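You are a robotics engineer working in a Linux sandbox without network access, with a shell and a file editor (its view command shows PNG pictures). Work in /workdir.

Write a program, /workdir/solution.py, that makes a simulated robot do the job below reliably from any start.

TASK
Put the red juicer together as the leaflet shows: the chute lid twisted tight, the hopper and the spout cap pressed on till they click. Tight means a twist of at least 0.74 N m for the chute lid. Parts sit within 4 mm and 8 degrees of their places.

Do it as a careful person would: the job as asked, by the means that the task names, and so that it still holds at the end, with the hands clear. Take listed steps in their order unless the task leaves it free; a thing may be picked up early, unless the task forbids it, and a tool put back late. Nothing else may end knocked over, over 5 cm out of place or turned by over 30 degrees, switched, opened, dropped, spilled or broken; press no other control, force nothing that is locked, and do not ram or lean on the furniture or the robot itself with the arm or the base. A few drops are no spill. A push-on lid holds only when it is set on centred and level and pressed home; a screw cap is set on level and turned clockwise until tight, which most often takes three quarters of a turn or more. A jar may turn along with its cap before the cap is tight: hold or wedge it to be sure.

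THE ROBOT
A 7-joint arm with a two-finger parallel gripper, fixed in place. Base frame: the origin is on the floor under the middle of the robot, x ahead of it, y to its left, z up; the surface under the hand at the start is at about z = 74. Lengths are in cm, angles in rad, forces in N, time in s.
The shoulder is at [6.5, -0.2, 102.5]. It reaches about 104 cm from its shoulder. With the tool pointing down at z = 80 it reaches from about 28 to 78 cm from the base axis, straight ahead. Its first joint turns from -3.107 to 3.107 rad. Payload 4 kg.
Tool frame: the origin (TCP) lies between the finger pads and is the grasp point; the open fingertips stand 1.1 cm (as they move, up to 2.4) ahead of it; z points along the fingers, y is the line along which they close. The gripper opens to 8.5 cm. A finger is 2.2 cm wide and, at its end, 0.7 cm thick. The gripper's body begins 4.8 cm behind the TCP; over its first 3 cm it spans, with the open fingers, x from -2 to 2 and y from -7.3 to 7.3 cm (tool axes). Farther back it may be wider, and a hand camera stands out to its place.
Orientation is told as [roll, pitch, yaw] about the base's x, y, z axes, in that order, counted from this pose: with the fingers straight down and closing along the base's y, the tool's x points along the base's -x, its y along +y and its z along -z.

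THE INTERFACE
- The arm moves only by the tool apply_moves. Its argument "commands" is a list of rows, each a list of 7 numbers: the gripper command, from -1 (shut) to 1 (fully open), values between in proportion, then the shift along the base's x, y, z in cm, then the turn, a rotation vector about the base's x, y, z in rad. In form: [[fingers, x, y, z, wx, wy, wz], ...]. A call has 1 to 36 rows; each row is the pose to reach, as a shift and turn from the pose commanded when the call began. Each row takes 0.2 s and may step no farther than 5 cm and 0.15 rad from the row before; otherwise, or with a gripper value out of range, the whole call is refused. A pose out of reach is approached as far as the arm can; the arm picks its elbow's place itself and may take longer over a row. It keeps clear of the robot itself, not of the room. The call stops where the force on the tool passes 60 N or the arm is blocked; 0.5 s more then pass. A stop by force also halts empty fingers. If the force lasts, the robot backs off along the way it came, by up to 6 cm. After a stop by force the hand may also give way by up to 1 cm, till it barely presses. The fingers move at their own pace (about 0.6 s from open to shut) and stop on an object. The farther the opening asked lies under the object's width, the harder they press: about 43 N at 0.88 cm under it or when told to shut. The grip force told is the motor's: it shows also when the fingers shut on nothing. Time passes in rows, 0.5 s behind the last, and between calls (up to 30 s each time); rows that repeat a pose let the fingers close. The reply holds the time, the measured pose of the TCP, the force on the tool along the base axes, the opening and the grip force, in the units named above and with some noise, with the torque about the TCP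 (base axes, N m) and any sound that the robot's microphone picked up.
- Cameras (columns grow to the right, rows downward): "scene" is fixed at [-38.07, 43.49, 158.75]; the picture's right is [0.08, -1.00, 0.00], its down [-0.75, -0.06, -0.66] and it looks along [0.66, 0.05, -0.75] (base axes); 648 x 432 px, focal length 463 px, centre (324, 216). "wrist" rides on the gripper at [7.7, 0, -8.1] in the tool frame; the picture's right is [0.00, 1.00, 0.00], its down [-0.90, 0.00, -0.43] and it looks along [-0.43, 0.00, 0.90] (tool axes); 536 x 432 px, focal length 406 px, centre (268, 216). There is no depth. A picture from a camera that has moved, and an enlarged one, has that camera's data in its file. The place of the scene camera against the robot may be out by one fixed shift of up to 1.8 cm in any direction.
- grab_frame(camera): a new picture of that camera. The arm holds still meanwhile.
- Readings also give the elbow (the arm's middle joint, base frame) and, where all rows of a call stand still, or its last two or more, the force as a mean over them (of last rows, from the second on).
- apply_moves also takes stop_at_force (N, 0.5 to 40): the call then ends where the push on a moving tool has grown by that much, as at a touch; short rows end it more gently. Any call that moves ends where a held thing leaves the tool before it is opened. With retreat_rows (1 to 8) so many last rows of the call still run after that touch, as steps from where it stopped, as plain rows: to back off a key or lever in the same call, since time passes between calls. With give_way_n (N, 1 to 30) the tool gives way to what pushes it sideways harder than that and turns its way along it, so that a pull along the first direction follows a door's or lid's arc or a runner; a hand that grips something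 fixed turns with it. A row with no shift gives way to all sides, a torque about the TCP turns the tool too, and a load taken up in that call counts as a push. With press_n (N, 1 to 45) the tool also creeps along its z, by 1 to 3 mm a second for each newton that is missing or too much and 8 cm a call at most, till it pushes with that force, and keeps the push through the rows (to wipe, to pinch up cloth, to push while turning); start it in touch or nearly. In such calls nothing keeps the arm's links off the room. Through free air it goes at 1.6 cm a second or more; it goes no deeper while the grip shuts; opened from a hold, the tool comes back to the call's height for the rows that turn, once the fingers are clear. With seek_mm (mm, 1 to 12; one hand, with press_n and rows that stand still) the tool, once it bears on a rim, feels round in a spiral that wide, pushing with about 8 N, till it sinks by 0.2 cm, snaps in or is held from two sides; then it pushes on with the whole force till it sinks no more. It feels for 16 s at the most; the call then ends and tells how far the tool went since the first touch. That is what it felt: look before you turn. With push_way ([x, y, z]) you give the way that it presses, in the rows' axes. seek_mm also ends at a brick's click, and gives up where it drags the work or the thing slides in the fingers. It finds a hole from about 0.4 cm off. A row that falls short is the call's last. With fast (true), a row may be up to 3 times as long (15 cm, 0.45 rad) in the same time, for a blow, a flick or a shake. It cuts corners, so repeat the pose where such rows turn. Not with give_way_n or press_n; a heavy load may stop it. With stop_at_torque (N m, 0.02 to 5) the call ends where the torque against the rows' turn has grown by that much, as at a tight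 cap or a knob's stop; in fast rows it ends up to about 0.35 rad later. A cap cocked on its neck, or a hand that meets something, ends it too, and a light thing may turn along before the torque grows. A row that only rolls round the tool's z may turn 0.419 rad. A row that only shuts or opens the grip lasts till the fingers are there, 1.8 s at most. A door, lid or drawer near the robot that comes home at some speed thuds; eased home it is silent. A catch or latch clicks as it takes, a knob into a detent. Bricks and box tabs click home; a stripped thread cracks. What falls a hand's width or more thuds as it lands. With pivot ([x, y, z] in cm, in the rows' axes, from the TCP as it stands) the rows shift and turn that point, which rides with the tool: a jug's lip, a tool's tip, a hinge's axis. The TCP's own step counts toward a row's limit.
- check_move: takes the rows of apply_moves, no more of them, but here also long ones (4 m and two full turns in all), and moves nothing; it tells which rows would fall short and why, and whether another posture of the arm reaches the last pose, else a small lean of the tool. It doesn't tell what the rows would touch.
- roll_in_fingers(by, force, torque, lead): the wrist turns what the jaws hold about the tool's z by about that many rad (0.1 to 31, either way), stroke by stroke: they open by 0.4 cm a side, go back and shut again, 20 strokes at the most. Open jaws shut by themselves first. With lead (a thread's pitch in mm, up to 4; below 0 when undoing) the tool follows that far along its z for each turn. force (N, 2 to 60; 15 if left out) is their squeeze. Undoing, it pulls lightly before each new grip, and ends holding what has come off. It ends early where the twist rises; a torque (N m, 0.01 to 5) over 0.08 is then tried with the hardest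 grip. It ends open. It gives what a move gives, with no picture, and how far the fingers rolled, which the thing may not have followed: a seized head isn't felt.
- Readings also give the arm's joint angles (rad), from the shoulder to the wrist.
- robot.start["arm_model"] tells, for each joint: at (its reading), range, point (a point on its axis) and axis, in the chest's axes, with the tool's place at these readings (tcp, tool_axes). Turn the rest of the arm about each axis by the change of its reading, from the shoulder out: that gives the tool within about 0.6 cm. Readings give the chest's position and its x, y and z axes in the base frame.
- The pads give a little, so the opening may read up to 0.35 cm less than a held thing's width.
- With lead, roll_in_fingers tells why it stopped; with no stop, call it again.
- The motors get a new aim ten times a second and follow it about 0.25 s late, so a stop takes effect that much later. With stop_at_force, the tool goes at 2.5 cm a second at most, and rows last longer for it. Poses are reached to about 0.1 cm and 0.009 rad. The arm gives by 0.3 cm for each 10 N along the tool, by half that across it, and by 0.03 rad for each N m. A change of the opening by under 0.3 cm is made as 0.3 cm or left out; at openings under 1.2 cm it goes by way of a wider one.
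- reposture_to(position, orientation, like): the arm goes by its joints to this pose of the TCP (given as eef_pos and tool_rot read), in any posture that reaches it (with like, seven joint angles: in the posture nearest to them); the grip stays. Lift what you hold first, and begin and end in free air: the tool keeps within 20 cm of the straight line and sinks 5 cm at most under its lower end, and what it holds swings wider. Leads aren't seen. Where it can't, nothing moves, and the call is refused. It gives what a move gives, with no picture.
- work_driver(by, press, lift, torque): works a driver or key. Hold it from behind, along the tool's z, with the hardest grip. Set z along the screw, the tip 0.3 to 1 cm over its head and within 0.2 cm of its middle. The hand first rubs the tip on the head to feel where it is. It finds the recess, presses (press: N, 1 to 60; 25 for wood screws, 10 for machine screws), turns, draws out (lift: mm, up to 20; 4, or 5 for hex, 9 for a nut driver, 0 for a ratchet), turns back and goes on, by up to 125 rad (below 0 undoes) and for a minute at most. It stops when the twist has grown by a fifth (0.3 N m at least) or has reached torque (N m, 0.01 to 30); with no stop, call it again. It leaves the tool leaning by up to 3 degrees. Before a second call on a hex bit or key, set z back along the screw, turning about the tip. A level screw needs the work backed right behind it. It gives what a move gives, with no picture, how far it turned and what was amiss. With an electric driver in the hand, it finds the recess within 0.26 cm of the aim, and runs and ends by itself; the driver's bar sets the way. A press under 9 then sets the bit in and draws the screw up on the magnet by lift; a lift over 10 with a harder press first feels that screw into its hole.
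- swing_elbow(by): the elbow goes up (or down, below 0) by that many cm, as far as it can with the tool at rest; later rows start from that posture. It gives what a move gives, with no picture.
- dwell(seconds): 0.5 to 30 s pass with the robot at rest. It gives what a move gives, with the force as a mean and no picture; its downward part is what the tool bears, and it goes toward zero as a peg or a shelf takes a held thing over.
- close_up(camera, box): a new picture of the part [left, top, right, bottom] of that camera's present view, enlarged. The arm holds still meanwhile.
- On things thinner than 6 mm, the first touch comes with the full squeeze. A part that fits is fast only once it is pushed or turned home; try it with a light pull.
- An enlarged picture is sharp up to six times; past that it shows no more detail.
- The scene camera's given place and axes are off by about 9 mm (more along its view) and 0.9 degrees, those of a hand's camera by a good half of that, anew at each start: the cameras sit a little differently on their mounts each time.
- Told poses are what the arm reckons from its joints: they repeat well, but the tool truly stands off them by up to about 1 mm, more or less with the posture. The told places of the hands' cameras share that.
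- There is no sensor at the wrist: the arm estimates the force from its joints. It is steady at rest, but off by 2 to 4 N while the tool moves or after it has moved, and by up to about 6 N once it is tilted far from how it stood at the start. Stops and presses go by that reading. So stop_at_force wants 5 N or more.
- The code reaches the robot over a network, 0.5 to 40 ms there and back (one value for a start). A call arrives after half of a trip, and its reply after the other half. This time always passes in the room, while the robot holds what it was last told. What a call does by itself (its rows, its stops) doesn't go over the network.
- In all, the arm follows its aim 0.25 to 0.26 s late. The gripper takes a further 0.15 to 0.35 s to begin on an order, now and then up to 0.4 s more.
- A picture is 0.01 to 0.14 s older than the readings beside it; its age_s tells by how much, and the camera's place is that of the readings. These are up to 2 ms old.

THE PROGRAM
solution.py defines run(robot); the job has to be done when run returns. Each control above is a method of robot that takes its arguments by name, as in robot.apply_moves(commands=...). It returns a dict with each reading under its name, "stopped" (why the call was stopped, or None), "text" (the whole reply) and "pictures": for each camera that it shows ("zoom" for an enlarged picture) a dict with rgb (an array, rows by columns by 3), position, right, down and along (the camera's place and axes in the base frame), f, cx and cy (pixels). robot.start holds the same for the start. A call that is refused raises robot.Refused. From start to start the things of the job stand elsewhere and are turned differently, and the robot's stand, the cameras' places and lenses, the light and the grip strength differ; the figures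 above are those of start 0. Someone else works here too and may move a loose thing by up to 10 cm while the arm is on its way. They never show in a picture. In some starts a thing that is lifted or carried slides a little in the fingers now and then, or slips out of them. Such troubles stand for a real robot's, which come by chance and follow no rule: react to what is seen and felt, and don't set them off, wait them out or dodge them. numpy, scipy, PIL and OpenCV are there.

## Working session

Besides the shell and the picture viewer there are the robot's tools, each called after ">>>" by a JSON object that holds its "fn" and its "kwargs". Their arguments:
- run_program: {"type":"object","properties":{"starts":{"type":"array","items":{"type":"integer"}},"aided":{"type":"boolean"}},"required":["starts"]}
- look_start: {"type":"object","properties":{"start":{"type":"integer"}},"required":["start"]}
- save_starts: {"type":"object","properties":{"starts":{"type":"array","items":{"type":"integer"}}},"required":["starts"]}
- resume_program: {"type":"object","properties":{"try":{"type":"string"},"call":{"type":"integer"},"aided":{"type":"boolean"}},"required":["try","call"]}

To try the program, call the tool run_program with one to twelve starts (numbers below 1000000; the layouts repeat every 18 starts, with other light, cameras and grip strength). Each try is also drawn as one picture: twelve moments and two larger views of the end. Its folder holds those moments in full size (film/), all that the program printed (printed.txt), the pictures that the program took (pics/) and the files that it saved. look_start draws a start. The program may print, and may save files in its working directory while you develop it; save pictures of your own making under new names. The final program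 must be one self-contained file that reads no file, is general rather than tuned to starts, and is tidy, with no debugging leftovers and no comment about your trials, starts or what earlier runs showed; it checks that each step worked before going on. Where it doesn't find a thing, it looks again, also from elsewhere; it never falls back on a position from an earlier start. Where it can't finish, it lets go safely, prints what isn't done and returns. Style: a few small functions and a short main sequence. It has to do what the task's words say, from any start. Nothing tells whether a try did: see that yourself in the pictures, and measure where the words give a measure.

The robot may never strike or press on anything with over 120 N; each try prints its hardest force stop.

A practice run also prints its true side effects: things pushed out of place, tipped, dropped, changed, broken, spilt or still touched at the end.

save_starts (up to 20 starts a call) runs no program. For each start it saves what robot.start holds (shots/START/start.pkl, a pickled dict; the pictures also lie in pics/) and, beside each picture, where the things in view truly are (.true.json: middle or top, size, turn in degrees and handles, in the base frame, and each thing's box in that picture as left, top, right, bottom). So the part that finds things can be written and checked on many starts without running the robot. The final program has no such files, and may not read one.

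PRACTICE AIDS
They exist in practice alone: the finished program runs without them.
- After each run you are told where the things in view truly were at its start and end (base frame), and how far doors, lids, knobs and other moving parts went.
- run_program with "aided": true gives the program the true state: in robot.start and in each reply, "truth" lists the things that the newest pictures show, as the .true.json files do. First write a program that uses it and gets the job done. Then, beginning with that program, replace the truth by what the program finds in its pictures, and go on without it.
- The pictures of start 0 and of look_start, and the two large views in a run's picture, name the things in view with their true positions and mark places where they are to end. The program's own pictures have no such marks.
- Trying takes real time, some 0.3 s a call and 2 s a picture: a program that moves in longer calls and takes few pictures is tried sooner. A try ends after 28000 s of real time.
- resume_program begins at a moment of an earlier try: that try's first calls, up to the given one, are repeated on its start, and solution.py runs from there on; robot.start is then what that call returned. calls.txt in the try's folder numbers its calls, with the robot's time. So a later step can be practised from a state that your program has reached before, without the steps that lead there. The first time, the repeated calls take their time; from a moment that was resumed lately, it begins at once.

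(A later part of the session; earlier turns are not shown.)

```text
 #358 apply 3 [64.04, 6.9, 87.15] [0.002, 0.106, -2.391] F [1.1, -0.6, -2.3] T [0.1, 0.14, 0.03] w 2.96 31.9 q 0.1 0.7 0.0 1.3 -0.1 1.0 0.7 
 #359 grab_frame wrist
   SEE lifted food pusher {'centre': [64.1, 6.9, 81.6], 'yaw': -77.0, 'tilt': 0, 'foot_top_z': [76.0, 87.2]}
   in hand off [ 0.02 -0.   -0.01]
 #360 apply 18 [43.7, 36.29, 119.65] [0.0, 0.101, -2.321] F [0.3, -1.0, -2.3] T [0.04, -0.09, 0.06] w 2.96 31.5 q 0.8 0.5 0.0 0.7 -0.0 1.8 0.1 
 #361 grab_frame wrist
   SEE above food pusher {'centre': [43.7, 36.3, 114.0], 'yaw': -73.0, 'tilt': 0, 'foot_top_z': [108.4, 119.7]}
   in hand off [-0.01  0.03 -0.1 ]
 #362 grab_frame scene
   SEE above food pusher {'centre': [43.7, 36.3, 114.0], 'yaw': -73.0, 'tilt': 0, 'foot_top_z': [108.4, 119.7]}
 #363 apply 14 6 [43.68, 36.23, 114.05] [-0.002, 0.101, -2.32] F [0.4, -1.5, -0.7] T [0.11, -0.05, 0.22] w 2.96 31.9 q 0.8 0.4 -0.0 1.0 -0.0 1.6 0.1 
 #364 apply 13 6 [43.71, 36.29, 108.99] [-0.005, 0.108, -2.32] F [0.2, 1.1, -1.6] T [-0.21, -0.07, 0.11] w 2.96 32.0 q 0.8 0.4 -0.0 1.2 -0.0 1.4 0.1 
 #365 apply 13 5 [43.63, 36.28, 108.29] [0.003, 0.105, -2.321] F [1.0, 0.7, -1.2] T [-0.2, 0.06, 0.12] w 2.96 31.9 q 0.8 0.4 -0.0 1.2 0.0 1.4 0.1 ["stopped in row 11: the force on the tool changed by as much as was asked; the commanded pose now lies on the row's line, as far along as the tool got"]
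   touch [-0.04  0.02 -0.06]
 #366 apply 1 [43.63, 36.28, 108.3] [0.003, 0.105, -2.321] F [1.0, 0.8, -1.5] T [-0.19, 0.07, 0.13] w 4.23 0.1 q 0.8 0.4 -0.0 1.2 0.0 1.4 0.1 ['mean force: [1.01, 0.78, -1.35]']
 #367 apply 7 [43.1, 35.77, 117.94] [0.003, 0.105, -2.32] F [0.9, -1.5, -2.2] T [0.18, 0.01, -0.02] w 4.23 0.2 q 0.8 0.4 -0.0 0.9 0.0 1.7 0.1 
 #368 grab_frame wrist
   SEE placed food pusher {'centre': [43.7, 36.3, 102.7], 'yaw': -73.0, 'tilt': 0, 'foot_top_z': [97.1, 108.3]}
 #369 grab_frame scene
END t 428.4

start 10: the program ran to its end; ended at 390 s after 360 calls; force stops 0; side effects: none; picture: runs/020_start10/film.png
truly, at the start (base frame, cm): motor base middle [40.1, 32.7, 82.2], turned -45.0 degrees; juice beaker middle [43.0, 50.6, 78.8], turned -48.0 degrees; pulp beaker middle [52.0, 39.3, 78.8], turned 50.0 degrees; froth sieve middle [78.1, 22.8, 75.5], turned -13.0 degrees; shaft seal middle [66.5, -1.1, 74.7], turned -52.0 degrees; juicing bowl middle [22.1, 68.8, 77.6], turned -136.0 degrees; wiper cage middle [19.2, 44.9, 76.5], turned -43.0 degrees; cone strainer middle [32.7, 58.0, 76.8], turned -43.0 degrees; screw auger middle [66.3, 41.8, 78.4], turned 128.0 degrees; food pusher middle [59.6, 3.6, 79.6], turned -121.0 degrees; spout cap middle [25.7, 32.9, 75.0], turned -88.0 degrees; chute lid middle [70.3, 9.7, 79.6], turned 39.0 degrees; feed hopper middle [54.5, 14.9, 76.2], turned 44.0 degrees
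truly, at the end (base frame, cm): motor base middle [40.1, 32.7, 82.2], turned -46.0 degrees; juice beaker middle [31.8, 41.1, 79.4], turned -46.0 degrees; pulp beaker middle [48.4, 24.2, 79.4], turned 15.0 degrees; froth sieve middle [31.8, 41.0, 84.1], turned -16.0 degrees; juicing bowl middle [40.0, 32.5, 90.1], turned -49.0 degrees; screw auger middle [40.1, 32.7, 92.4], turned 125.0 degrees; food pusher middle [59.6, 3.6, 79.6], turned -121.0 degrees; spout cap middle [33.3, 40.5, 90.6], turned -56.0 degrees; chute lid middle [40.2, 32.7, 98.1], turned -48.0 degrees; feed hopper middle [54.5, 14.9, 76.2], turned 44.0 degrees
truly, parts that move: green tray right inner wall turns from 90 (shut) to 0 (open) degrees: -0 at the start, -0 to -0 on the way, -0 at the end; green tray right wall top turns from 90 (shut) to 0 (open) degrees: -0 at the start, -0 to -0 on the way, -0 at the end; green tray right outer wall turns from 90 (shut) to 0 (open) degrees: 0 at the start, 0 to 0 on the way, 0 at the end; green tray right back ear turns from 90 (shut) to 0 (open) degrees: 0 at the start, 0 to 0 on the way, 0 at the end; green tray right front ear turns from 90 (shut) to 0 (open) degrees: -0 at the start, -0 to -0 on the way, -0 at the end
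-1.1, 2.6] T [0.04, -0.03, 0.31] w 5.49 27.7 q 0.8 0.4 0.1 1.4 -0.0 1.3 0.4 
   lid turned 0.84 T 0.42 w 5.49 Fz 2.6
 #346 apply 1 [40.21, 32.74, 102.15] [0.002, 0.002, -2.039] F [1.1, 0.2, 2.5] T [0.21, -0.08, 0.86] w 5.51 28.3 q 0.8 0.4 0.1 1.4 -0.0 1.3 0.4 
   lid turned 0.89 T 0.97 w 5.51 Fz 2.5
 #347 apply 1 [40.21, 32.74, 102.13] [0.002, 0.002, -2.091] F [0.0, 0.1, 2.2] T [0.06, 0.01, 0.65] w 5.56 29.4 q 0.8 0.4 0.1 1.4 -0.0 1.3 0.3 
   lid turned 0.94 T 0.76 w 5.56 Fz 2.2
 #348 apply 1 [40.19, 32.68, 102.12] [0.0, 0.003, -2.147] F [-0.1, -0.2, 1.5] T [0.08, 0.12, 0.63] w 5.59 28.6 q 0.8 0.4 0.1 1.4 -0.0 1.3 0.3 
   lid turned 0.99 T 0.74 w 5.59 Fz 1.5
 #349 apply 1 [40.21, 32.71, 102.11] [0.001, 0.002, -2.201] F [1.3, -0.4, -1.1] T [0.14, 0.07, 0.63] w 5.59 28.8 q 0.9 0.4 0.2 1.4 -0.1 1.3 0.2 
   lid turned 1.04 T 0.74 w 5.59 Fz -1.1
 #350 grab_frame wrist
   SEE twist chute lid {'centre': [40.2, 32.7, 98.1], 'yaw': -48.0, 'tilt': 0, 'foot_top_z': [92.5, 103.7]}
 #351 apply 1 [40.21, 32.68, 102.08] [0.002, 0.002, -2.222] F [0.3, 0.0, -2.2] T [-0.01, 0.12, -0.11] w 6.63 0.1 q 0.9 0.4 0.2 1.4 -0.1 1.3 0.2 ['mean force: [0.82, -0.35, -1.92]']
 #352 apply 7 [40.16, 32.72, 112.37] [0.002, 0.003, -2.223] F [0.6, 0.6, -2.0] T [0.13, 0.2, -0.32] w 6.63 0.1 q 0.9 0.4 0.2 1.1 -0.1 1.6 0.2 
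TROUBLE the chute lid did not get tight
 #353 grab_frame wrist
   SEE trouble chute lid {'centre': [40.2, 32.7, 98.1], 'yaw': -48.0, 'tilt': 0, 'foot_top_z': [92.5, 103.7]}
 #354 grab_frame scene
   SEE scene chute lid {'centre': [40.2, 32.7, 98.1], 'yaw': -48.0, 'tilt': 0, 'foot_top_z': [92.5, 103.7]}
 #355 apply 1 [40.14, 32.71, 112.33] [0.002, 0.002, -2.223] F [0.5, 0.5, -1.8] T [0.13, 0.18, -0.32] w 6.63 0.0 q 0.9 0.4 0.2 1.1 -0.1 1.6 0.2 ['mean force: [0.55, 0.47, -1.86]']
 #356 apply 2 [40.21, 32.66, 118.35] [0.002, 0.003, -2.223] F [-1.0, 0.4, -0.8] T [-0.08, -0.09, -0.18] w 6.63 0.0 q 0.8 0.4 0.2 0.9 -0.1 1.8 0.2 
 #357 apply 7 [38.81, 31.39, 107.38] [-0.007, 0.394, -2.375] F [-1.6, 0.3, -0.6] T [0.08, -0.09, -0.42] w 6.63 0.0 q 0.9 0.1 0.1 1.8 -0.0 0.9 0.0 
 #358 apply 1 [38.78, 31.39, 107.37] [0.0, 0.402, -2.381] F [-1.8, -0.3, -0.8] T [0.24, -0.02, -0.26] w 6.63 0.1 q 0.9 0.1 0.1 1.8 -0.0 0.9 0.0 
 #359 grab_frame wrist
   SEE search chute lid {'centre': [40.2, 32.7, 98.1], 'yaw': -48.0, 'tilt': 0, 'foot_top_z': [92.5, 103.7]}
 #360 grab_frame scene
   SEE scene chute lid {'centre': [40.2, 32.7, 98.1], 'yaw': -48.0, 'tilt': 0, 'foot_top_z': [92.5, 103.7]}
TIPPED

start 13: the program ran to its end; ended at 387 s after 324 calls; force stops 0; side effects: none; picture: runs/020_start13/film.png
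truly, at the start (base frame, cm): motor base middle [48.3, 14.4, 82.2], turned -89.0 degrees; juice beaker middle [62.8, 24.8, 78.8], turned 127.0 degrees; pulp beaker middle [62.5, 3.6, 78.8], turned -96.0 degrees; froth sieve middle [79.9, -10.1, 75.5], turned 79.0 degrees; shaft seal middle [66.7, -12.4, 74.7], turned -58.0 degrees; juicing bowl middle [54.0, 52.1, 77.6], turned 0.0 degrees; wiper cage middle [46.3, 38.5, 76.5], turned -94.0 degrees; cone strainer middle [74.1, 39.8, 76.8], turned -56.0 degrees; screw auger middle [77.2, 1.8, 78.4], turned 137.0 degrees; food pusher middle [57.0, -10.6, 79.6], turned 83.0 degrees; spout cap middle [58.5, 16.3, 75.0], turned 93.0 degrees; chute lid middle [56.8, -23.1, 79.6], turned 173.0 degrees; feed hopper middle [46.0, -8.8, 76.2], turned -1.0 degrees
truly, at the end (base frame, cm): motor base middle [48.3, 14.4, 82.2], turned -89.0 degrees; juice beaker middle [48.1, 26.2, 79.4], turned 131.0 degrees; pulp beaker middle [48.5, 2.6, 79.4], turned -89.0 degrees; froth sieve middle [48.1, 26.2, 84.1], turned 41.0 degrees; juicing bowl middle [48.2, 14.3, 90.1], turned -90.0 degrees; food pusher middle [48.3, 14.2, 102.7], turned 84.0 degrees; spout cap middle [48.4, 24.7, 90.6], turned 134.0 degrees; chute lid middle [48.4, 14.3, 98.1], turned 80.0 degrees; feed hopper middle [48.4, 14.3, 104.7], turned -2.0 degrees
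truly, parts that move: green tray right inner wall turns from 90 (shut) to 0 (open) degrees: -0 at the start, -0 to -0 on the way, -0 at the end; green tray right wall top turns from 90 (shut) to 0 (open) degrees: -0 at the start, -0 to -0 on the way, -0 at the end; green tray right front ear turns from 90 (shut) to 0 (open) degrees: -0 at the start, -0 to -0 on the way, -0 at the end; green tray right outer wall turns from 90 (shut) to 0 (open) degrees: 0 at the start, 0 to 0 on the way, 0 at the end; green tray right back ear turns from 90 (shut) to 0 (open) degrees: 0 at the start, 0 to 0 on the way, 0 at the end
.2 0.7 0.1 1.5 -0.1 1.0 1.2 
 #309 grab_frame wrist
   SEE near food pusher {'centre': [57.0, -10.6, 79.6], 'yaw': 83.0, 'tilt': 0, 'foot_top_z': [74.0, 85.2]}
 #310 apply 7 8 [56.94, -10.6, 84.95] [-0.002, -0.002, -2.214] F [0.6, 0.6, -1.6] T [-0.1, 0.02, 0.02] w 5.53 0.0 q -0.2 0.7 0.1 1.5 -0.1 0.9 1.2 
 #311 apply 1 [56.95, -10.61, 84.98] [0.0, 0.0, -2.214] F [0.5, 0.9, -1.9] T [-0.17, 0.01, 0.02] w 2.95 34.2 q -0.2 0.7 0.1 1.5 -0.1 0.9 1.2 ['mean force: [0.48, 0.8, -1.88]']
 #312 apply 3 [56.92, -10.62, 87.05] [0.0, 0.0, -2.214] F [0.8, 0.5, -1.5] T [-0.04, 0.18, 0.04] w 2.95 34.8 q -0.2 0.7 0.1 1.5 -0.1 1.0 1.2 
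 #313 grab_frame wrist
   SEE lifted food pusher {'centre': [57.0, -10.6, 81.6], 'yaw': 83.0, 'tilt': 0, 'foot_top_z': [76.0, 87.2]}
   in hand off [ 0.08  0.02 -0.01]
 #314 apply 16 [48.22, 14.32, 119.5] [0.004, -0.004, -2.249] F [0.3, -0.4, -2.2] T [-0.04, -0.04, 0.05] w 2.92 34.2 q 0.3 0.3 0.0 1.0 -0.0 1.8 0.6 
 #315 grab_frame wrist
   SEE above food pusher {'centre': [48.4, 14.6, 112.6], 'yaw': 85.0, 'tilt': 3, 'foot_top_z': [106.8, 118.4]}
   in hand off [ 0.09  0.32 -1.45]
 #316 grab_frame scene
   SEE above food pusher {'centre': [48.4, 14.6, 112.6], 'yaw': 85.0, 'tilt': 4, 'foot_top_z': [106.8, 118.4]}
 #317 apply 1 [48.13, 13.94, 119.55] [-0.007, 0.001, -2.26] F [1.6, 0.8, -1.5] T [-0.2, 0.34, 0.24] w 2.92 34.6 q 0.3 0.3 0.0 1.0 -0.0 1.8 0.6 
 #318 apply 1 [48.12, 13.96, 119.43] [0.002, -0.002, -2.251] F [1.1, 0.8, -1.8] T [-0.24, 0.37, 0.17] w 2.92 34.7 q 0.3 0.3 0.0 1.0 -0.0 1.8 0.6 
 #319 apply 24 6 [48.12, 13.96, 110.26] [0.003, 0.002, -2.25] F [-0.5, 1.4, -0.6] T [-0.15, 0.15, 0.21] w 2.92 35.1 q 0.3 0.3 0.0 1.3 -0.0 1.5 0.6 
 #320 apply 13 5 [48.15, 13.99, 109.73] [0.003, 0.003, -2.252] F [0.7, 1.3, 1.2] T [-0.02, 0.26, 0.15] w 2.92 34.3 q 0.3 0.3 0.0 1.3 -0.0 1.5 0.6 ["stopped in row 7: the force on the tool changed by as much as was asked; the commanded pose now lies on the row's line, as far along as the tool got"]
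   touch [0.02 0.04 0.13]
 #321 apply 1 [48.16, 13.95, 109.71] [0.003, 0.003, -2.252] F [1.3, 0.6, -0.5] T [-0.04, 0.28, 0.11] w 4.25 0.1 q 0.3 0.3 0.0 1.3 -0.0 1.5 0.6 ['mean force: [1.26, 0.84, -0.19]']
 #322 apply 7 [48.12, 13.96, 119.39] [0.003, 0.003, -2.252] F [-1.2, 0.3, 1.2] T [-0.23, -0.09, 0.06] w 4.25 0.1 q 0.3 0.3 0.0 1.0 -0.0 1.8 0.6 
 #323 grab_frame wrist
   SEE placed food pusher {'centre': [48.3, 14.2, 102.7], 'yaw': 84.0, 'tilt': 0, 'foot_top_z': [97.1, 108.3]}
 #324 grab_frame scene
END t 386.8

start 15: the program ran to its end; ended at 403 s after 329 calls; force stops 0; side effects: none; picture: runs/020_start15/film.png
truly, at the start (base frame, cm): motor base middle [23.9, 38.3, 82.2], turned -45.0 degrees; juice beaker middle [38.8, 54.5, 78.8], turned 87.0 degrees; pulp beaker middle [42.5, 39.0, 78.8], turned -33.0 degrees; froth sieve middle [55.4, 50.5, 75.5], turned -63.0 degrees; shaft seal middle [53.7, 7.1, 74.7], turned -61.0 degrees; juicing bowl middle [1.5, 68.7, 77.6], turned 48.0 degrees; wiper cage middle [7.3, 54.8, 76.5], turned -48.0 degrees; cone strainer middle [18.4, 66.1, 76.8], turned -34.0 degrees; screw auger middle [65.3, 40.4, 78.4], turned 100.0 degrees; food pusher middle [50.2, 29.2, 79.6], turned -107.0 degrees; spout cap middle [25.2, 58.6, 75.0], turned 76.0 degrees; chute lid middle [57.3, 18.0, 79.6], turned 48.0 degrees; feed hopper middle [39.4, 19.4, 76.2], turned 52.0 degrees
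truly, at the end (base frame, cm): motor base middle [23.9, 38.3, 82.2], turned -45.0 degrees; juice beaker middle [15.5, 46.7, 79.4], turned 85.0 degrees; pulp beaker middle [32.3, 29.9, 79.4], turned -35.0 degrees; froth sieve middle [15.5, 46.7, 84.1], turned -45.0 degrees; juicing bowl middle [23.7, 38.1, 90.1], turned -46.0 degrees; food pusher middle [23.8, 38.3, 102.7], turned -103.0 degrees; spout cap middle [16.5, 45.7, 90.6], turned 75.0 degrees; chute lid middle [23.8, 38.3, 98.1], turned -45.0 degrees; feed hopper middle [23.8, 38.3, 104.7], turned 55.0 degrees
truly, parts that move: green tray right inner wall turns from 90 (shut) to 0 (open) degrees: -0 at the start, -0 to -0 on the way, -0 at the end; green tray right wall top turns from 90 (shut) to 0 (open) degrees: -0 at the start, -0 to -0 on the way, -0 at the end; green tray right front ear turns from 90 (shut) to 0 (open) degrees: -0 at the start, -0 to -0 on the way, -0 at the end; green tray right back ear turns from 90 (shut) to 0 (open) degrees: 0 at the start, 0 to 0 on the way, 0 at the end
4 apply 7 8 [50.23, 29.11, 85.01] [0.0, 0.0, -2.388] F [-0.1, 0.2, 1.0] T [-0.13, -0.05, 0.05] w 5.51 0.0 q 0.7 0.7 0.2 1.5 -0.1 1.0 0.3 
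 #315 apply 1 [50.23, 29.11, 85.06] [0.0, 0.002, -2.388] F [-0.1, 0.4, 1.2] T [-0.15, -0.06, 0.05] w 2.96 39.5 q 0.7 0.7 0.2 1.5 -0.1 1.0 0.3 ['mean force: [-0.09, 0.34, 1.17]']
 #316 apply 3 [50.19, 29.15, 87.11] [0.0, 0.002, -2.388] F [-0.2, -0.8, -2.9] T [0.08, -0.06, -0.07] w 2.96 39.7 q 0.7 0.7 0.2 1.5 -0.1 1.0 0.3 
 #317 grab_frame wrist
   SEE lifted food pusher {'centre': [50.2, 29.2, 81.7], 'yaw': -108.0, 'tilt': 1, 'foot_top_z': [76.0, 87.3]}
   in hand off [-0.01  0.03  0.03]
 #318 apply 16 [23.94, 38.28, 119.48] [-0.003, 0.0, -2.356] F [0.4, 0.0, -0.1] T [-0.03, 0.04, 0.04] w 2.96 39.5 q 1.2 0.3 0.1 1.1 -0.0 1.8 -0.3 
 #319 apply 1 [23.79, 38.19, 119.43] [-0.002, 0.0, -2.356] F [0.4, 0.2, 0.1] T [-0.06, 0.05, -0.01] w 2.96 39.6 q 1.2 0.3 0.1 1.1 -0.0 1.8 -0.3 
 #320 apply 1 [23.82, 38.3, 119.54] [0.005, 0.004, -2.356] F [0.5, -0.1, -0.2] T [0.05, -0.02, 0.04] w 2.96 40.1 q 1.2 0.3 0.1 1.0 -0.0 1.8 -0.3 
 #321 grab_frame wrist
   SEE above food pusher {'centre': [23.8, 38.3, 114.1], 'yaw': -106.0, 'tilt': 0, 'foot_top_z': [108.5, 119.7]}
   in hand off [-0.08 -0.03 -0.03]
 #322 grab_frame scene
   SEE above food pusher {'centre': [23.8, 38.3, 114.1], 'yaw': -106.0, 'tilt': 0, 'foot_top_z': [108.5, 119.7]}
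 #323 apply 14 6 [23.87, 38.31, 114.13] [-0.004, -0.002, -2.356] F [-0.3, -0.3, 0.1] T [-0.12, -0.11, 0.02] w 2.96 40.2 q 1.2 0.3 0.1 1.2 -0.0 1.6 -0.3 
 #324 apply 14 6 [23.83, 38.33, 108.76] [0.005, 0.004, -2.356] F [0.8, -0.3, 0.0] T [-0.11, 0.06, 0.02] w 2.96 39.9 q 1.2 0.3 0.1 1.4 -0.0 1.5 -0.3 
 #325 apply 12 5 [23.85, 38.3, 108.29] [0.005, 0.004, -2.356] F [0.0, -0.4, 0.8] T [0.01, -0.03, 0.06] w 2.96 39.4 q 1.2 0.3 0.1 1.4 -0.0 1.4 -0.3 ["stopped in row 8: the force on the tool changed by as much as was asked; the commanded pose now lies on the row's line, as far along as the tool got"]
   touch [-0.04  0.01  0.15]
 #326 apply 1 [23.85, 38.3, 108.29] [0.005, 0.004, -2.356] F [0.0, -0.1, 0.4] T [0.01, -0.03, 0.05] w 4.25 0.1 q 1.2 0.3 0.1 1.4 -0.0 1.4 -0.3 ['mean force: [0.0, -0.07, 0.46]']
 #327 apply 7 [23.82, 38.35, 118.01] [0.005, 0.004, -2.356] F [0.2, -0.8, -1.6] T [0.01, -0.02, 0.05] w 4.25 0.1 q 1.2 0.3 0.1 1.1 -0.0 1.8 -0.3 
 #328 grab_frame wrist
   SEE placed food pusher {'centre': [23.8, 38.3, 102.7], 'yaw': -103.0, 'tilt': 0, 'foot_top_z': [97.1, 108.3]}
 #329 grab_frame scene
END t 403.0

start 24: the program ran to its end; ended at 407 s after 367 calls; force stops 0; side effects: none; picture: runs/020_start24/film.png
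truly, at the start (base frame, cm): motor base middle [36.6, 36.3, 82.2], turned -45.0 degrees; juice beaker middle [41.5, 56.1, 78.8], turned 58.0 degrees; pulp beaker middle [54.6, 47.5, 78.8], turned 86.0 degrees; froth sieve middle [72.0, 39.1, 75.5], turned -148.0 degrees; shaft seal middle [64.9, 2.3, 74.7], turned 131.0 degrees; juicing bowl middle [9.7, 63.8, 77.6], turned 42.0 degrees; wiper cage middle [16.3, 49.4, 76.5], turned 134.0 degrees; cone strainer middle [25.9, 58.7, 76.8], turned -114.0 degrees; screw auger middle [80.8, 26.5, 78.4], turned 96.0 degrees; food pusher middle [58.4, 6.6, 79.6], turned -123.0 degrees; spout cap middle [46.6, 42.4, 75.0], turned 130.0 degrees; chute lid middle [69.3, 14.6, 79.6], turned 38.0 degrees; feed hopper middle [50.2, 13.3, 76.2], turned -55.0 degrees
truly, at the end (base frame, cm): motor base middle [36.6, 36.3, 82.2], turned -45.0 degrees; juice beaker middle [28.3, 44.7, 79.4], turned 64.0 degrees; pulp beaker middle [44.9, 27.9, 79.4], turned 94.0 degrees; froth sieve middle [28.4, 44.7, 84.1], turned -175.0 degrees; juicing bowl middle [36.5, 36.1, 90.1], turned -49.0 degrees; screw auger middle [36.6, 36.3, 92.4], turned 102.0 degrees; food pusher middle [58.4, 6.6, 79.6], turned -123.0 degrees; spout cap middle [29.8, 44.0, 90.6], turned 93.0 degrees; chute lid middle [36.7, 36.2, 98.1], turned -56.0 degrees; feed hopper middle [50.2, 13.3, 76.2], turned -55.0 degrees
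truly, parts that move: green tray right inner wall turns from 90 (shut) to 0 (open) degrees: -0 at the start, -0 to -0 on the way, -0 at the end; green tray right back ear turns from 90 (shut) to 0 (open) degrees: 0 at the start, 0 to 0 on the way, 0 at the end; green tray right wall top turns from 90 (shut) to 0 (open) degrees: -0 at the start, -0 to -0 on the way, -0 at the end; green tray right outer wall turns from 90 (shut) to 0 (open) degrees: 0 at the start, 0 to 0 on the way, 0 at the end; green tray right front ear turns from 90 (shut) to 0 (open) degrees: -0 at the start, -0 to -0 on the way, -0 at the end
, 0.08, 0.62] w 5.59 36.2 q 0.8 0.4 -0.2 1.4 0.1 1.3 0.2 
   lid turned 0.98 T 0.47 w 5.59 Fz 3.5
 #353 apply 1 [36.74, 36.23, 102.14] [0.0, 0.002, -2.094] F [0.5, 0.9, 3.5] T [-0.12, -0.07, 0.43] w 5.56 35.8 q 0.8 0.4 -0.1 1.4 0.1 1.3 0.1 
   lid turned 1.03 T 0.28 w 5.56 Fz 3.5
 #354 apply 1 [36.72, 36.2, 102.14] [0.0, 0.002, -2.145] F [0.2, -0.6, 3.6] T [0.12, -0.02, 0.41] w 5.52 34.0 q 0.8 0.4 -0.1 1.4 0.1 1.3 0.1 
   lid turned 1.08 T 0.26 w 5.52 Fz 3.6
 #355 apply 1 [36.68, 36.12, 102.12] [-0.002, 0.002, -2.18] F [-0.1, -2.4, 4.8] T [0.19, 0.08, 0.91] w 5.52 33.8 q 0.8 0.4 -0.1 1.4 0.1 1.3 0.1 
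   lid turned 1.13 T 0.76 w 5.52 Fz 4.8
 #356 apply 1 [36.68, 36.14, 102.11] [0.0, 0.0, -2.227] F [-0.4, -2.6, 3.6] T [0.02, -0.02, 0.95] w 5.56 35.6 q 0.8 0.4 -0.1 1.4 0.1 1.3 0.0 
   lid turned 1.18 T 0.80 w 5.56 Fz 3.6
 #357 apply 1 [36.74, 36.2, 102.1] [0.002, 0.0, -2.28] F [0.9, -2.5, 4.6] T [0.22, -0.02, 0.72] w 5.56 35.6 q 0.8 0.4 -0.1 1.4 0.0 1.3 -0.0 
   lid turned 1.23 T 0.57 w 5.56 Fz 4.6
 #358 grab_frame wrist
   SEE twist chute lid {'centre': [36.7, 36.2, 98.1], 'yaw': -56.0, 'tilt': 0, 'foot_top_z': [92.5, 103.7]}
 #359 apply 1 [36.68, 36.23, 102.03] [0.002, 0.0, -2.307] F [1.9, -0.2, 1.1] T [-0.03, 0.23, 0.07] w 6.72 0.0 q 0.8 0.4 -0.1 1.4 0.0 1.3 -0.1 ['mean force: [1.35, -1.05, 2.32]']
 #360 apply 7 [36.69, 36.25, 112.31] [0.002, 0.0, -2.307] F [0.5, -0.4, 1.3] T [0.08, 0.17, 0.13] w 6.72 0.0 q 0.8 0.4 -0.1 1.1 0.0 1.6 -0.1 
TROUBLE the chute lid did not get tight
 #361 grab_frame wrist
   SEE trouble chute lid {'centre': [36.7, 36.2, 98.1], 'yaw': -56.0, 'tilt': 0, 'foot_top_z': [92.5, 103.7]}
 #362 grab_frame scene
   SEE scene chute lid {'centre': [36.7, 36.2, 98.1], 'yaw': -56.0, 'tilt': 0, 'foot_top_z': [92.5, 103.7]}
 #363 apply 1 [36.68, 36.2, 112.33] [0.002, 0.0, -2.307] F [0.5, -0.3, 1.7] T [0.07, 0.14, 0.12] w 6.72 0.1 q 0.8 0.4 -0.1 1.1 0.0 1.6 -0.1 ['mean force: [0.42, -0.33, 1.68]']
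 #364 apply 2 [36.69, 36.18, 118.37] [0.002, 0.002, -2.307] F [1.7, -0.3, 0.8] T [0.02, 0.26, 0.01] w 6.72 0.1 q 0.8 0.4 -0.1 0.9 0.0 1.8 -0.1 
 #365 apply 7 [35.48, 34.74, 107.34] [-0.007, 0.4, -2.274] F [0.1, -0.8, 2.4] T [-0.18, 0.09, 0.06] w 6.72 0.1 q 0.8 0.1 -0.1 1.8 -0.0 0.9 0.0 
 #366 grab_frame wrist
   SEE search chute lid {'centre': [36.7, 36.2, 98.1], 'yaw': -56.0, 'tilt': 0, 'foot_top_z': [92.5, 103.7]}
 #367 grab_frame scene
   SEE scene chute lid {'centre': [36.7, 36.2, 98.1], 'yaw': -56.0, 'tilt': 0, 'foot_top_z': [92.5, 103.7]}
TIPPED
```

```bash
cd /workdir; for s in 0 1 3 4 5 7 8 9 10 13 15 24; do echo "START $s"; awk '/^=====/{n=$2" "$3} /in hand off/{g=$0; gsub(/[\[\]]/,"",g); split(g,a," "); if (a[4]^2+a[5]^2+a[6]^2>0.09) print "  SLIDE",n,a[4],a[5],a[6]} /touch/{c[n]++} /MOVED|BASE SHIFT|TROUBLE/{print} END{for(k in c) if(c[k]>1) print "  touches",k,c[k]}' runs/020_start$s/printed.txt | cut -c1-150; done; python rel.py runs/020_start{1,4,8,9,13,15,10,24} | cut -c1-330
```

```text
START 0
TROUBLE the spout cap did not click
   MOVED juicing bowl [25.8, 39.6, 90.1] -> [25.3, 40.2, 91.6] -45.0 16 at trouble spout cap
   MOVED juicing bowl [25.3, 40.2, 91.6] -> [25.9, 39.6, 90.1] -45.0 0 at search spout cap
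START 1
  SLIDE juicing bowl 0.06 0.28 0.15
  SLIDE juicing bowl 0.36 -0.09 0.12
   MOVED spout cap [19.7, 54.7, 90.6] -> [19.3, 54.4, 90.6] 44.0 0 at placed chute lid
  touches juicing bowl 5
START 3
  SLIDE juicing bowl -0. 0.6 0.15
  SLIDE juicing bowl 0.56 0.06 0.17
TROUBLE the juicing bowl does not go into its seat
  touches juicing bowl 13
START 4
   MOVED spout cap [33.6, 41.3, 90.6] -> [33.2, 40.9, 90.6] -144.0 0 at placed chute lid
START 5
TROUBLE the spout cap did not click
   MOVED juicing bowl [36.4, 36.1, 90.1] -> [35.2, 37.2, 92.5] -46.0 28 at trouble spout cap
   MOVED juicing bowl [35.2, 37.2, 92.5] -> [36.5, 36.1, 90.1] -45.0 0 at search spout cap
START 7
TROUBLE the spout cap did not click
   MOVED juicing bowl [22.7, 37.6, 90.1] -> [22.3, 38.1, 92.0] -45.0 21 at trouble spout cap
   MOVED juicing bowl [22.3, 38.1, 92.0] -> [23.5, 37.0, 91.4] -45.0 5 at search spout cap
START 8
   MOVED froth sieve [64.5, 29.5, 75.5] -> [61.8, 35.2, 75.5] -1.0 0 at near froth sieve
TROUBLE moved at near
   MOVED spout cap [31.4, 46.6, 90.6] -> [31.8, 46.9, 90.5] 163.0 0 at twist chute lid
   MOVED spout cap [31.8, 46.9, 90.5] -> [31.3, 46.6, 90.6] 166.0 0 at placed chute lid
START 9
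   MOVED spout cap [36.3, 43.6, 90.6] -> [36.8, 44.0, 90.6] -46.0 0 at twist chute lid
  touches chute lid 2
START 10
  SLIDE juicing bowl 0.23 0.21 -0.1
TROUBLE the chute lid did not get tight
START 13
   MOVED spout cap [48.0, 24.7, 90.6] -> [48.7, 24.7, 90.6] 132.0 0 at twist chute lid
  SLIDE food pusher 0.09 0.32 -1.45
START 15
  SLIDE screw auger -0.02 -0.03 -0.3
   MOVED spout cap [16.6, 45.7, 90.6] -> [17.0, 46.0, 90.5] 73.0 0 at twist chute lid
   MOVED spout cap [17.0, 46.0, 90.5] -> [16.5, 45.7, 90.6] 75.0 0 at placed chute lid
START 24
   MOVED spout cap [29.3, 43.7, 90.6] -> [29.8, 44.0, 90.6] 93.0 0 at twist chute lid
TROUBLE the chute lid did not get tight
runs/020_start1
   cone ssea 0.1,-0.1,0.0 t0 | jbow 0.1,0.1,0.0 t0 y-2 | wcag 0.1,0.1,0.0 t0 y-3 | cstr 0.4,0.3,0.2 t3
   scre jbow 0.1,0.1,0.0 t0 y-2 | wcag 0.1,0.1,0.0 t0 y-3 | cstr 0.1,0.0,0.0 t0 | saug 0.0,0.0,0.0 t0
   food jbea -0.0,0.0,0.1 t0 | pbea 0.2,-0.0,0.1 t0 | fsie -0.0,0.0,0.0 t0 | jbow 0.0,0.1,0.0 t0 y-1 | scap 0.0,0.2,0.0 t0 | clid 0.1,-0.1,0.0 t0 | fhop 0.1,-0.1,0.0 t0 | fpus 0.1,-0.1,0.0 t0
runs/020_start4
   cone ssea 0.1,0.1,0.0 t0 | jbow 0.2,0.2,0.0 t0 y-2 | wcag -0.1,0.1,0.0 t0 y-1 | cstr 0.2,0.1,0.0 t0
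   scre jbow 0.2,0.2,0.0 t0 y-2 | wcag -0.1,0.1,0.0 t0 y-1 | cstr 0.2,0.1,0.0 t0 | saug 0.1,0.1,0.0 t0
   food jbea -0.0,0.1,0.1 t0 | pbea 0.0,0.0,0.1 t0 | fsie -0.2,-0.0,0.0 t0 | jbow 0.1,0.2,0.0 t0 y-1 | scap 0.1,0.2,0.0 t0 | clid 0.1,0.1,0.0 t0 | fhop 0.1,0.1,0.0 t0 | fpus 0.0,0.0,0.0 t0
runs/020_start8
   cone ssea 0.1,-0.1,0.0 t0 | jbow 0.1,0.1,0.0 t0 y0 | wcag 0.0,0.0,0.0 t0 y1 | cstr 0.1,0.1,0.0 t0
   scre ssea 0.1,-0.1,0.0 t0 | jbow 0.1,0.1,0.0 t0 y0 | wcag 0.0,0.0,0.0 t0 y1 | cstr 0.1,0.1,0.0 t0 | saug -0.1,0.1,0.0 t0
   food jbea -0.0,-0.1,0.1 t0 | pbea -0.1,-0.1,0.1 t0 | fsie -0.0,-0.1,0.0 t0 | jbow -0.1,0.1,0.0 t0 y0 | scap -0.1,-0.0,0.0 t0 | clid -0.1,-0.0,0.0 t0 | fhop -0.1,-0.0,0.0 t0 | fpus -0.1,-0.0,0.0 t0
runs/020_start9
   cone ssea 0.1,0.1,0.0 t0 | jbow 0.1,0.2,0.0 t0 y1 | wcag -0.1,0.1,0.0 t0 y-1 | cstr 0.1,0.0,0.0 t0
   scre ssea 0.1,0.1,0.0 t0 | jbow 0.1,0.2,0.0 t0 y1 | wcag -0.1,0.1,0.0 t0 y-1 | cstr 0.1,0.0,0.0 t0 | saug 0.0,0.0,0.0 t0
   food jbea -0.0,0.1,0.1 t0 | pbea -0.1,-0.0,0.1 t0 | fsie -0.0,0.1,0.0 t0 | jbow 0.2,0.2,0.0 t0 y-2 | scap 0.1,0.4,0.0 t0 | clid 0.1,0.1,0.0 t0 | fhop 0.1,0.1,0.0 t0 | fpus 0.1,0.1,0.0 t0
runs/020_start13
   cone ssea 0.0,0.0,0.0 t0 | jbow 0.1,0.1,0.0 t0 y0 | wcag -0.0,-0.2,0.0 t0 y1 | cstr -0.0,-0.1,0.0 t0
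   scre jbow 0.1,0.1,0.0 t0 y0 | wcag -0.0,-0.2,0.0 t0 y1 | cstr -0.0,-0.1,0.0 t0 | saug 0.0,0.1,0.0 t0
   food jbea -0.0,0.0,0.1 t0 | pbea 0.0,-0.0,0.1 t0 | fsie -0.0,0.0,0.0 t0 | jbow 0.1,0.2,0.0 t0 y-1 | scap 0.1,0.3,0.0 t0 | clid 0.1,0.1,0.0 t0 | fhop 0.1,0.1,0.0 t0 | fpus 0.2,-0.0,0.0 t0
runs/020_start15
   cone ssea 0.0,0.0,0.0 t0 | jbow 0.1,0.1,0.0 t0 y0 | wcag -0.1,0.0,0.0 t0 y1 | cstr 0.0,0.0,0.0 t0
   scre jbow 0.1,0.1,0.0 t0 y0 | wcag -0.1,0.0,0.0 t0 y1 | cstr 0.0,0.0,0.0 t0 | saug 0.0,0.0,0.0 t0
   food jbea -0.1,0.0,0.1 t0 | pbea 0.1,-0.0,0.1 t0 | fsie -0.1,0.0,0.0 t0 | jbow 0.0,0.1,0.0 t0 y-1 | scap -0.1,0.0,0.0 t0 | clid -0.1,-0.1,0.0 t0 | fhop -0.1,-0.1,0.0 t0 | fpus -0.1,-0.1,0.0 t0
runs/020_start10
   cone ssea 0.0,0.1,0.0 t0 | jbow 0.2,0.2,0.0 t0 y-3 | wcag 0.0,0.1,0.0 t0 y-2 | cstr -0.1,0.2,0.0 t0
   scre jbow 0.2,0.2,0.0 t0 y-3 | wcag 0.0,0.1,0.0 t0 y-2 | cstr -0.1,0.2,0.0 t0 | saug 0.0,0.0,0.0 t0
runs/020_start24
   cone ssea 0.0,0.0,0.0 t0 | jbow 0.1,0.1,0.0 t0 y0 | wcag -0.1,0.1,0.0 t0 y-5 | cstr 0.1,0.1,0.0 t0
   scre jbow 0.1,0.1,0.0 t0 y0 | wcag -0.1,0.1,0.0 t0 y-5 | cstr 0.1,0.1,0.0 t0 | saug 0.1,-0.1,0.0 t0
```

```bash
cd /workdir; for s in 0 5 7 1 8; do echo "START $s"; awk '/^===== spout/{p=1} /^===== wiper/{p=0} p' runs/020_start$s/printed.txt | awk '/SEE above/{p=1} p' | grep -v 'grab_frame' | awk '/cap push/{printf "[%s %s %s %s] ",$3,$5,$7,$9; c=1; next} c&&/^ #/{next} {print}' | cut -c1-900 | cut -c1-700 | head -12 | sed 's/\["stopped.*/STOP/'; done
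```

```text
START 0
   SEE above spout cap {'centre': [18.6, 47.1, 93.4], 'yaw': 156.0, 'tilt': 0, 'foot_top_z': [92.3, 94.4]}
   in hand off [ 0.1  -0.02  0.02]
   SEE above spout cap {'centre': [18.6, 47.1, 93.4], 'yaw': 156.0, 'tilt': 0, 'foot_top_z': [92.3, 94.4]}
 #166 apply 6 6 [18.47, 47.21, 92.78] [-0.007, -0.213, -0.766] F [0.9, -0.8, 2.1] T [0.02, 0.07, -0.17] w 2.4 43.3 q 1.3 0.6 -0.2 1.4 0.3 1.3 0.8 
 #167 apply 12 5 [18.25, 47.4, 91.74] [0.003, -0.203, -0.768] F [-0.9, 1.2, 5.7] T [-0.09, 0.14, -0.02] w 2.4 43.2 q 1.3 0.6 -0.2 1.4 0.3 1.2 0.8 
   touch [-0.13  0.15 -0.45]
 #168 apply 2 [18.29, 47.32, 91.73] [0.003, -0.204, -0.768] F [-0.8, 0.8, 5.3] T [-0.07, 0.15, -0.07] w 2.4 42.8 q 1.3 0.6 -0.2 1.4 0.3 1.2 0.8 
[1.0 2.1 4.4 -0.01] [1.7 3.3 3.5 0.06] [2.4 3.8 3.8 0.06] [3.1 4.5 3.3 0.15] [3.8 4.4 3.4 0.17] [4.5 4.8 4.3 0.13] [5.2 6.4 4.6 0.13] [5.9 6.4 4.7 0.14] [6.6 6.5 5.3 0.11] [7.3 6.4 5.6 0.06] [8.0 7.3 7.1 0.03] [8.7 8.0 8.7 0.02] [9.4 7.9 8.6 0.00] [10.1 7.9 8.9 -0.01] [10.8 8.1 9.8 -0.06] [11.5 9.8 9.9 -0.10] [12.2 9.8 9.8 -0.13] [12.9 9.9 10.9 -0.18] [13.6 10.8 10.8 -0.31] [14.3 11.0 11.3 -0.41] [15.0 11.5 10.6 -0.57] [15.7 13.2 10.9 -0.78] TROUBLE the spout cap did not click
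   MOVED juicing bowl [25.8, 39.6, 90.1] -> [25.3, 40.2, 91.6] -45.0 16 at trouble spout cap
   SEE trouble spout cap {'centre': [18.3, 47.3, 89.3], 'yaw': 156.0, 'tilt': 4, 'foot_top_z': [88.2, 90.5]}
   SEE scene spout cap {'centre': [18.3, 47.3, 89.3], 'yaw': 156.0, 'tilt': 4, 'foot_top_z': [88.2, 90.5]}
   MOVED juicing bowl [25.3, 40.2, 91.6] -> [25.9, 39.6, 90.1] -45.0 0 at search spout cap
START 5
   SEE above spout cap {'centre': [29.4, 43.7, 93.4], 'yaw': -24.0, 'tilt': 1, 'foot_top_z': [92.3, 94.4]}
   in hand off [0.1  0.02 0.08]
   SEE above spout cap {'centre': [29.4, 43.7, 93.4], 'yaw': -24.0, 'tilt': 1, 'foot_top_z': [92.3, 94.4]}
 #159 apply 1 [28.87, 44.03, 95.15] [0.002, -0.312, -0.78] F [-1.3, -0.3, 0.2] T [0.09, -0.3, 0.05] w 2.4 33.0 q 1.2 0.6 -0.2 1.4 0.4 1.3 0.9 
 #160 apply 1 [29.1, 43.97, 95.16] [0.002, -0.312, -0.791] F [-0.9, 0.2, -0.5] T [0.01, -0.32, 0.01] w 2.4 32.8 q 1.2 0.6 -0.2 1.3 0.4 1.4 0.9 
 #161 apply 1 [29.03, 44.03, 95.17] [-0.005, -0.323, -0.787] F [-0.6, -0.1, -0.6] T [0.1, -0.33, 0.11] w 2.4 33.1 q 1.2 0.6 -0.2 1.3 0.4 1.4 0.9 
 #162 apply 6 6 [29.0, 44.17, 93.07] [0.004, -0.311, -0.784] F [-1.7, 1.1, 2.2] T [-0.01, -0.39, -0.05] w 2.4 32.9 q 1.2 0.6 -0.2 1.4 0.4 1.3 0.9 
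 #163 apply 14 5 [28.88, 44.1, 91.47] [0.004, -0.309, -0.784] F [-2.5, 1.0, 1.8] T [0.09, -0.34, 0.08] w 2.4 33.0 q 1.2 0.7 -0.2 1.4 0.4 1.3 0.9 
   touch [-0.13  0.06 -0.83]
 #164 apply 2 [29.01, 44.04, 91.48] [0.002, -0.307, -0.782] F [-3.2, 1.6, 1.3] T [-0.02, -0.31, 0.06] w 2.4 32.4 q 1.2 0.7 -0.2 1.4 0.4 1.3 0.9 
[1.0 2.5 0.7 0.01] [1.7 2.2 1.0 -0.08] [2.4 3.1 1.3 -0.13] [3.1 3.2 1.7 -0.11] [3.8 2.2 1.1 -0.28] [4.5 1.7 1.3 -0.37] [5.2 0.9 2.0 -0.55] [5.9 3.4 2.6 -0.61] TROUBLE the spout cap did not click
   MOVED juicing bowl [36.4, 36.1, 90.1] -> [35.2, 37.2, 92.5] -46.0 28 at trouble spout cap
START 7
   SEE above spout cap {'centre': [15.7, 45.4, 93.4], 'yaw': -26.0, 'tilt': 0, 'foot_top_z': [92.3, 94.4]}
   in hand off [-0.03  0.07 -0.01]
   SEE above spout cap {'centre': [15.7, 45.4, 93.4], 'yaw': -26.0, 'tilt': 0, 'foot_top_z': [92.3, 94.4]}
 #152 apply 6 6 [15.77, 45.3, 92.8] [-0.002, -0.003, 2.335] F [-2.1, -0.2, 4.4] T [0.12, -0.14, 0.09] w 2.39 37.6 q 1.6 0.5 0.4 1.6 -0.2 1.0 -2.0 
 #153 apply 13 5 [15.75, 45.24, 91.1] [-0.005, 0.004, 2.344] F [-0.7, -1.1, 1.9] T [0.15, 0.02, 0.08] w 2.39 37.6 q 1.6 0.5 0.4 1.7 -0.2 1.0 -2.0 
   touch [-0.01 -0.01 -0.95]
 #154 apply 2 [15.86, 45.05, 91.22] [-0.005, 0.002, 2.344] F [-0.9, -0.8, 2.6] T [0.21, 0.02, 0.08] w 2.39 37.3 q 1.6 0.5 0.4 1.7 -0.2 1.0 -2.0 
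[1.0 -0.0 2.2 0.12] [1.7 0.7 2.7 0.13] [2.4 0.8 2.9 0.17] [3.1 2.6 4.6 0.18] [3.8 -0.7 4.5 0.18] [4.5 -1.6 4.2 0.17] [5.2 -1.4 2.3 0.06] [5.9 -3.9 1.0 -0.13] [6.6 -3.1 3.7 -0.18] [7.3 0.3 5.7 -0.20] [8.0 2.4 6.1 -0.19] [8.7 3.5 7.0 -0.18] [9.4 4.7 10.4 -0.14] [10.1 6.3 10.1 -0.12] [10.8 7.9 9.5 -0.13] [11.5 7.4 11.7 -0.13] [12.2 8.9 11.4 -0.12] [12.9 10.3 13.0 -0.11] [13.6 10.2 13.4 -0.10] [14.3 9.9 13.5 -0.10] [15.0 10.5 14.9 -0.09] [15.7 10.5 15.7 -0.15] [16.4 11.7 14.8 -0.15] [17.1 10.6 15.5 -0.22] [17.8 11.7 17.0 -0.33] [18.5 11.8 17.1 -0.35] [19.2 9.9 19.4 -0.38] [19.9 11.5 19.0 -0.38] [20.6 11.3 19.0 -0.37] [21.3 10.8 21.3 -0.38] [22.0 11.0 20.8 -0.38] TROUBLE the spout cap did not cli
   MOVED juicing bowl [22.7, 37.6, 90.1] -> [22.3, 38.1, 92.0] -45.0 21 at trouble spout cap
   SEE trouble spout cap {'centre': [16.8, 44.1, 89.2], 'yaw': -25.0, 'tilt': 14, 'foot_top_z': [87.9, 90.6]}
   SEE scene spout cap {'centre': [16.8, 44.1, 89.2], 'yaw': -25.0, 'tilt': 14, 'foot_top_z': [87.9, 90.6]}
   MOVED juicing bowl [22.3, 38.1, 92.0] -> [23.5, 37.0, 91.4] -45.0 5 at search spout cap
START 1
   SEE above spout cap {'centre': [19.4, 54.5, 93.4], 'yaw': 42.0, 'tilt': 0, 'foot_top_z': [92.3, 94.5]}
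   in hand off [-0.02 -0.08  0.06]
   SEE above spout cap {'centre': [19.4, 54.5, 93.4], 'yaw': 42.0, 'tilt': 0, 'foot_top_z': [92.3, 94.4]}
 #153 apply 1 [19.61, 54.54, 94.82] [0.002, 0.002, -0.84] F [-2.5, 0.4, -0.5] T [-0.17, -0.43, -0.01] w 2.4 31.9 q 1.3 0.7 -0.1 1.2 0.0 1.3 0.9 
 #154 apply 1 [19.51, 54.47, 94.88] [-0.003, -0.002, -0.832] F [-2.0, 0.7, 0.4] T [-0.2, -0.37, -0.01] w 2.4 32.2 q 1.3 0.7 -0.1 1.2 0.0 1.3 1.0 
 #155 apply 6 6 [19.58, 54.58, 92.71] [-0.003, -0.002, -0.841] F [-0.6, 1.0, -1.1] T [-0.13, -0.08, 0.06] w 2.4 32.1 q 1.3 0.7 -0.1 1.2 0.0 1.2 0.9 
 #156 apply 13 5 [19.47, 54.66, 91.87] [0.003, 0.005, -0.831] F [0.8, 1.6, 0.7] T [-0.24, 0.07, -0.08] w 2.4 31.9 q 1.3 0.7 -0.1 1.3 0.1 1.2 0.9 STOP
   touch [-0.08  0.14 -0.19]
 #157 apply 2 [19.49, 54.55, 91.91] [0.005, 0.009, -0.829] F [-0.7, 4.1, 1.8] T [-0.29, 0.09, -0.09] w 2.4 31.8 q 1.3 0.7 -0.1 1.3 0.1 1.2 1.0 
[1.0 1.1 1.4 0.04] [1.7 3.0 1.1 0.04] [2.4 2.8 2.0 0.02] [3.1 4.7 2.1 0.02] [3.8 4.6 3.4 0.01] [4.5 5.4 3.6 0.01] [5.2 5.3 4.8 -0.01] [5.9 6.0 4.6 -0.01] [6.6 6.7 5.8 -0.04] [7.3 6.8 5.8 -0.04] [8.0 7.4 6.8 -0.12]    SEE placed spout cap {'centre': [19.5, 54.5, 90.6], 'yaw': 43.0, 'tilt': 0, 'foot_top_z': [89.5, 91.6]}
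START 8
   SEE above spout cap {'centre': [31.4, 46.7, 93.4], 'yaw': 165.0, 'tilt': 0, 'foot_top_z': [92.3, 94.4]}
   in hand off [-0.06  0.06  0.05]
   SEE above spout cap {'centre': [31.4, 46.7, 93.4], 'yaw': 165.0, 'tilt': 0, 'foot_top_z': [92.3, 94.4]}
 #168 apply 1 [31.35, 46.52, 94.87] [0.003, 0.002, 2.363] F [0.1, 0.3, -0.2] T [0.08, -0.01, -0.06] w 2.36 33.2 q 1.3 0.6 0.4 1.4 -0.3 1.2 -1.7 
 #169 apply 6 6 [31.31, 46.53, 92.6] [-0.003, 0.002, 2.354] F [-0.3, 2.3, 0.8] T [-0.27, 0.02, 0.0] w 2.36 32.4 q 1.3 0.6 0.4 1.4 -0.3 1.2 -1.7 
 #170 apply 12 5 [31.41, 46.65, 92.11] [-0.001, -0.002, 2.356] F [-1.1, 1.7, 3.6] T [-0.25, -0.15, 0.0] w 2.36 33.1 q 1.3 0.6 0.4 1.4 -0.3 1.2 -1.6 STOP
   touch [0.05 0.09 0.08]
 #171 apply 2 [31.43, 46.57, 92.18] [-0.001, -0.002, 2.356] F [-0.8, 2.0, 3.3] T [-0.16, -0.15, -0.08] w 2.36 32.4 q 1.3 0.6 0.4 1.4 -0.3 1.2 -1.6 
[1.0 2.6 3.3 0.07] [1.7 3.7 2.6 0.09] [2.4 3.8 3.1 0.09] [3.1 4.9 3.0 0.09] [3.8 5.4 2.7 0.09] [4.5 4.9 4.5 0.08] [5.2 6.4 4.3 0.08] [5.9 6.4 5.8 0.08] [6.6 6.4 5.7 0.08] [7.3 6.4 5.7 0.08] [8.0 7.4 7.2 0.06] [8.7 7.5 8.3 0.04] [9.4 7.3 8.3 0.03] [10.1 8.2 8.8 0.03] [10.8 8.5 9.5 -0.05] [11.5 10.6 8.6 -0.11]    SEE placed spout cap {'centre': [31.5, 46.5, 90.6], 'yaw': 166.0, 'tilt': 0, 'foot_top_z': [89.5, 91.6]}
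```

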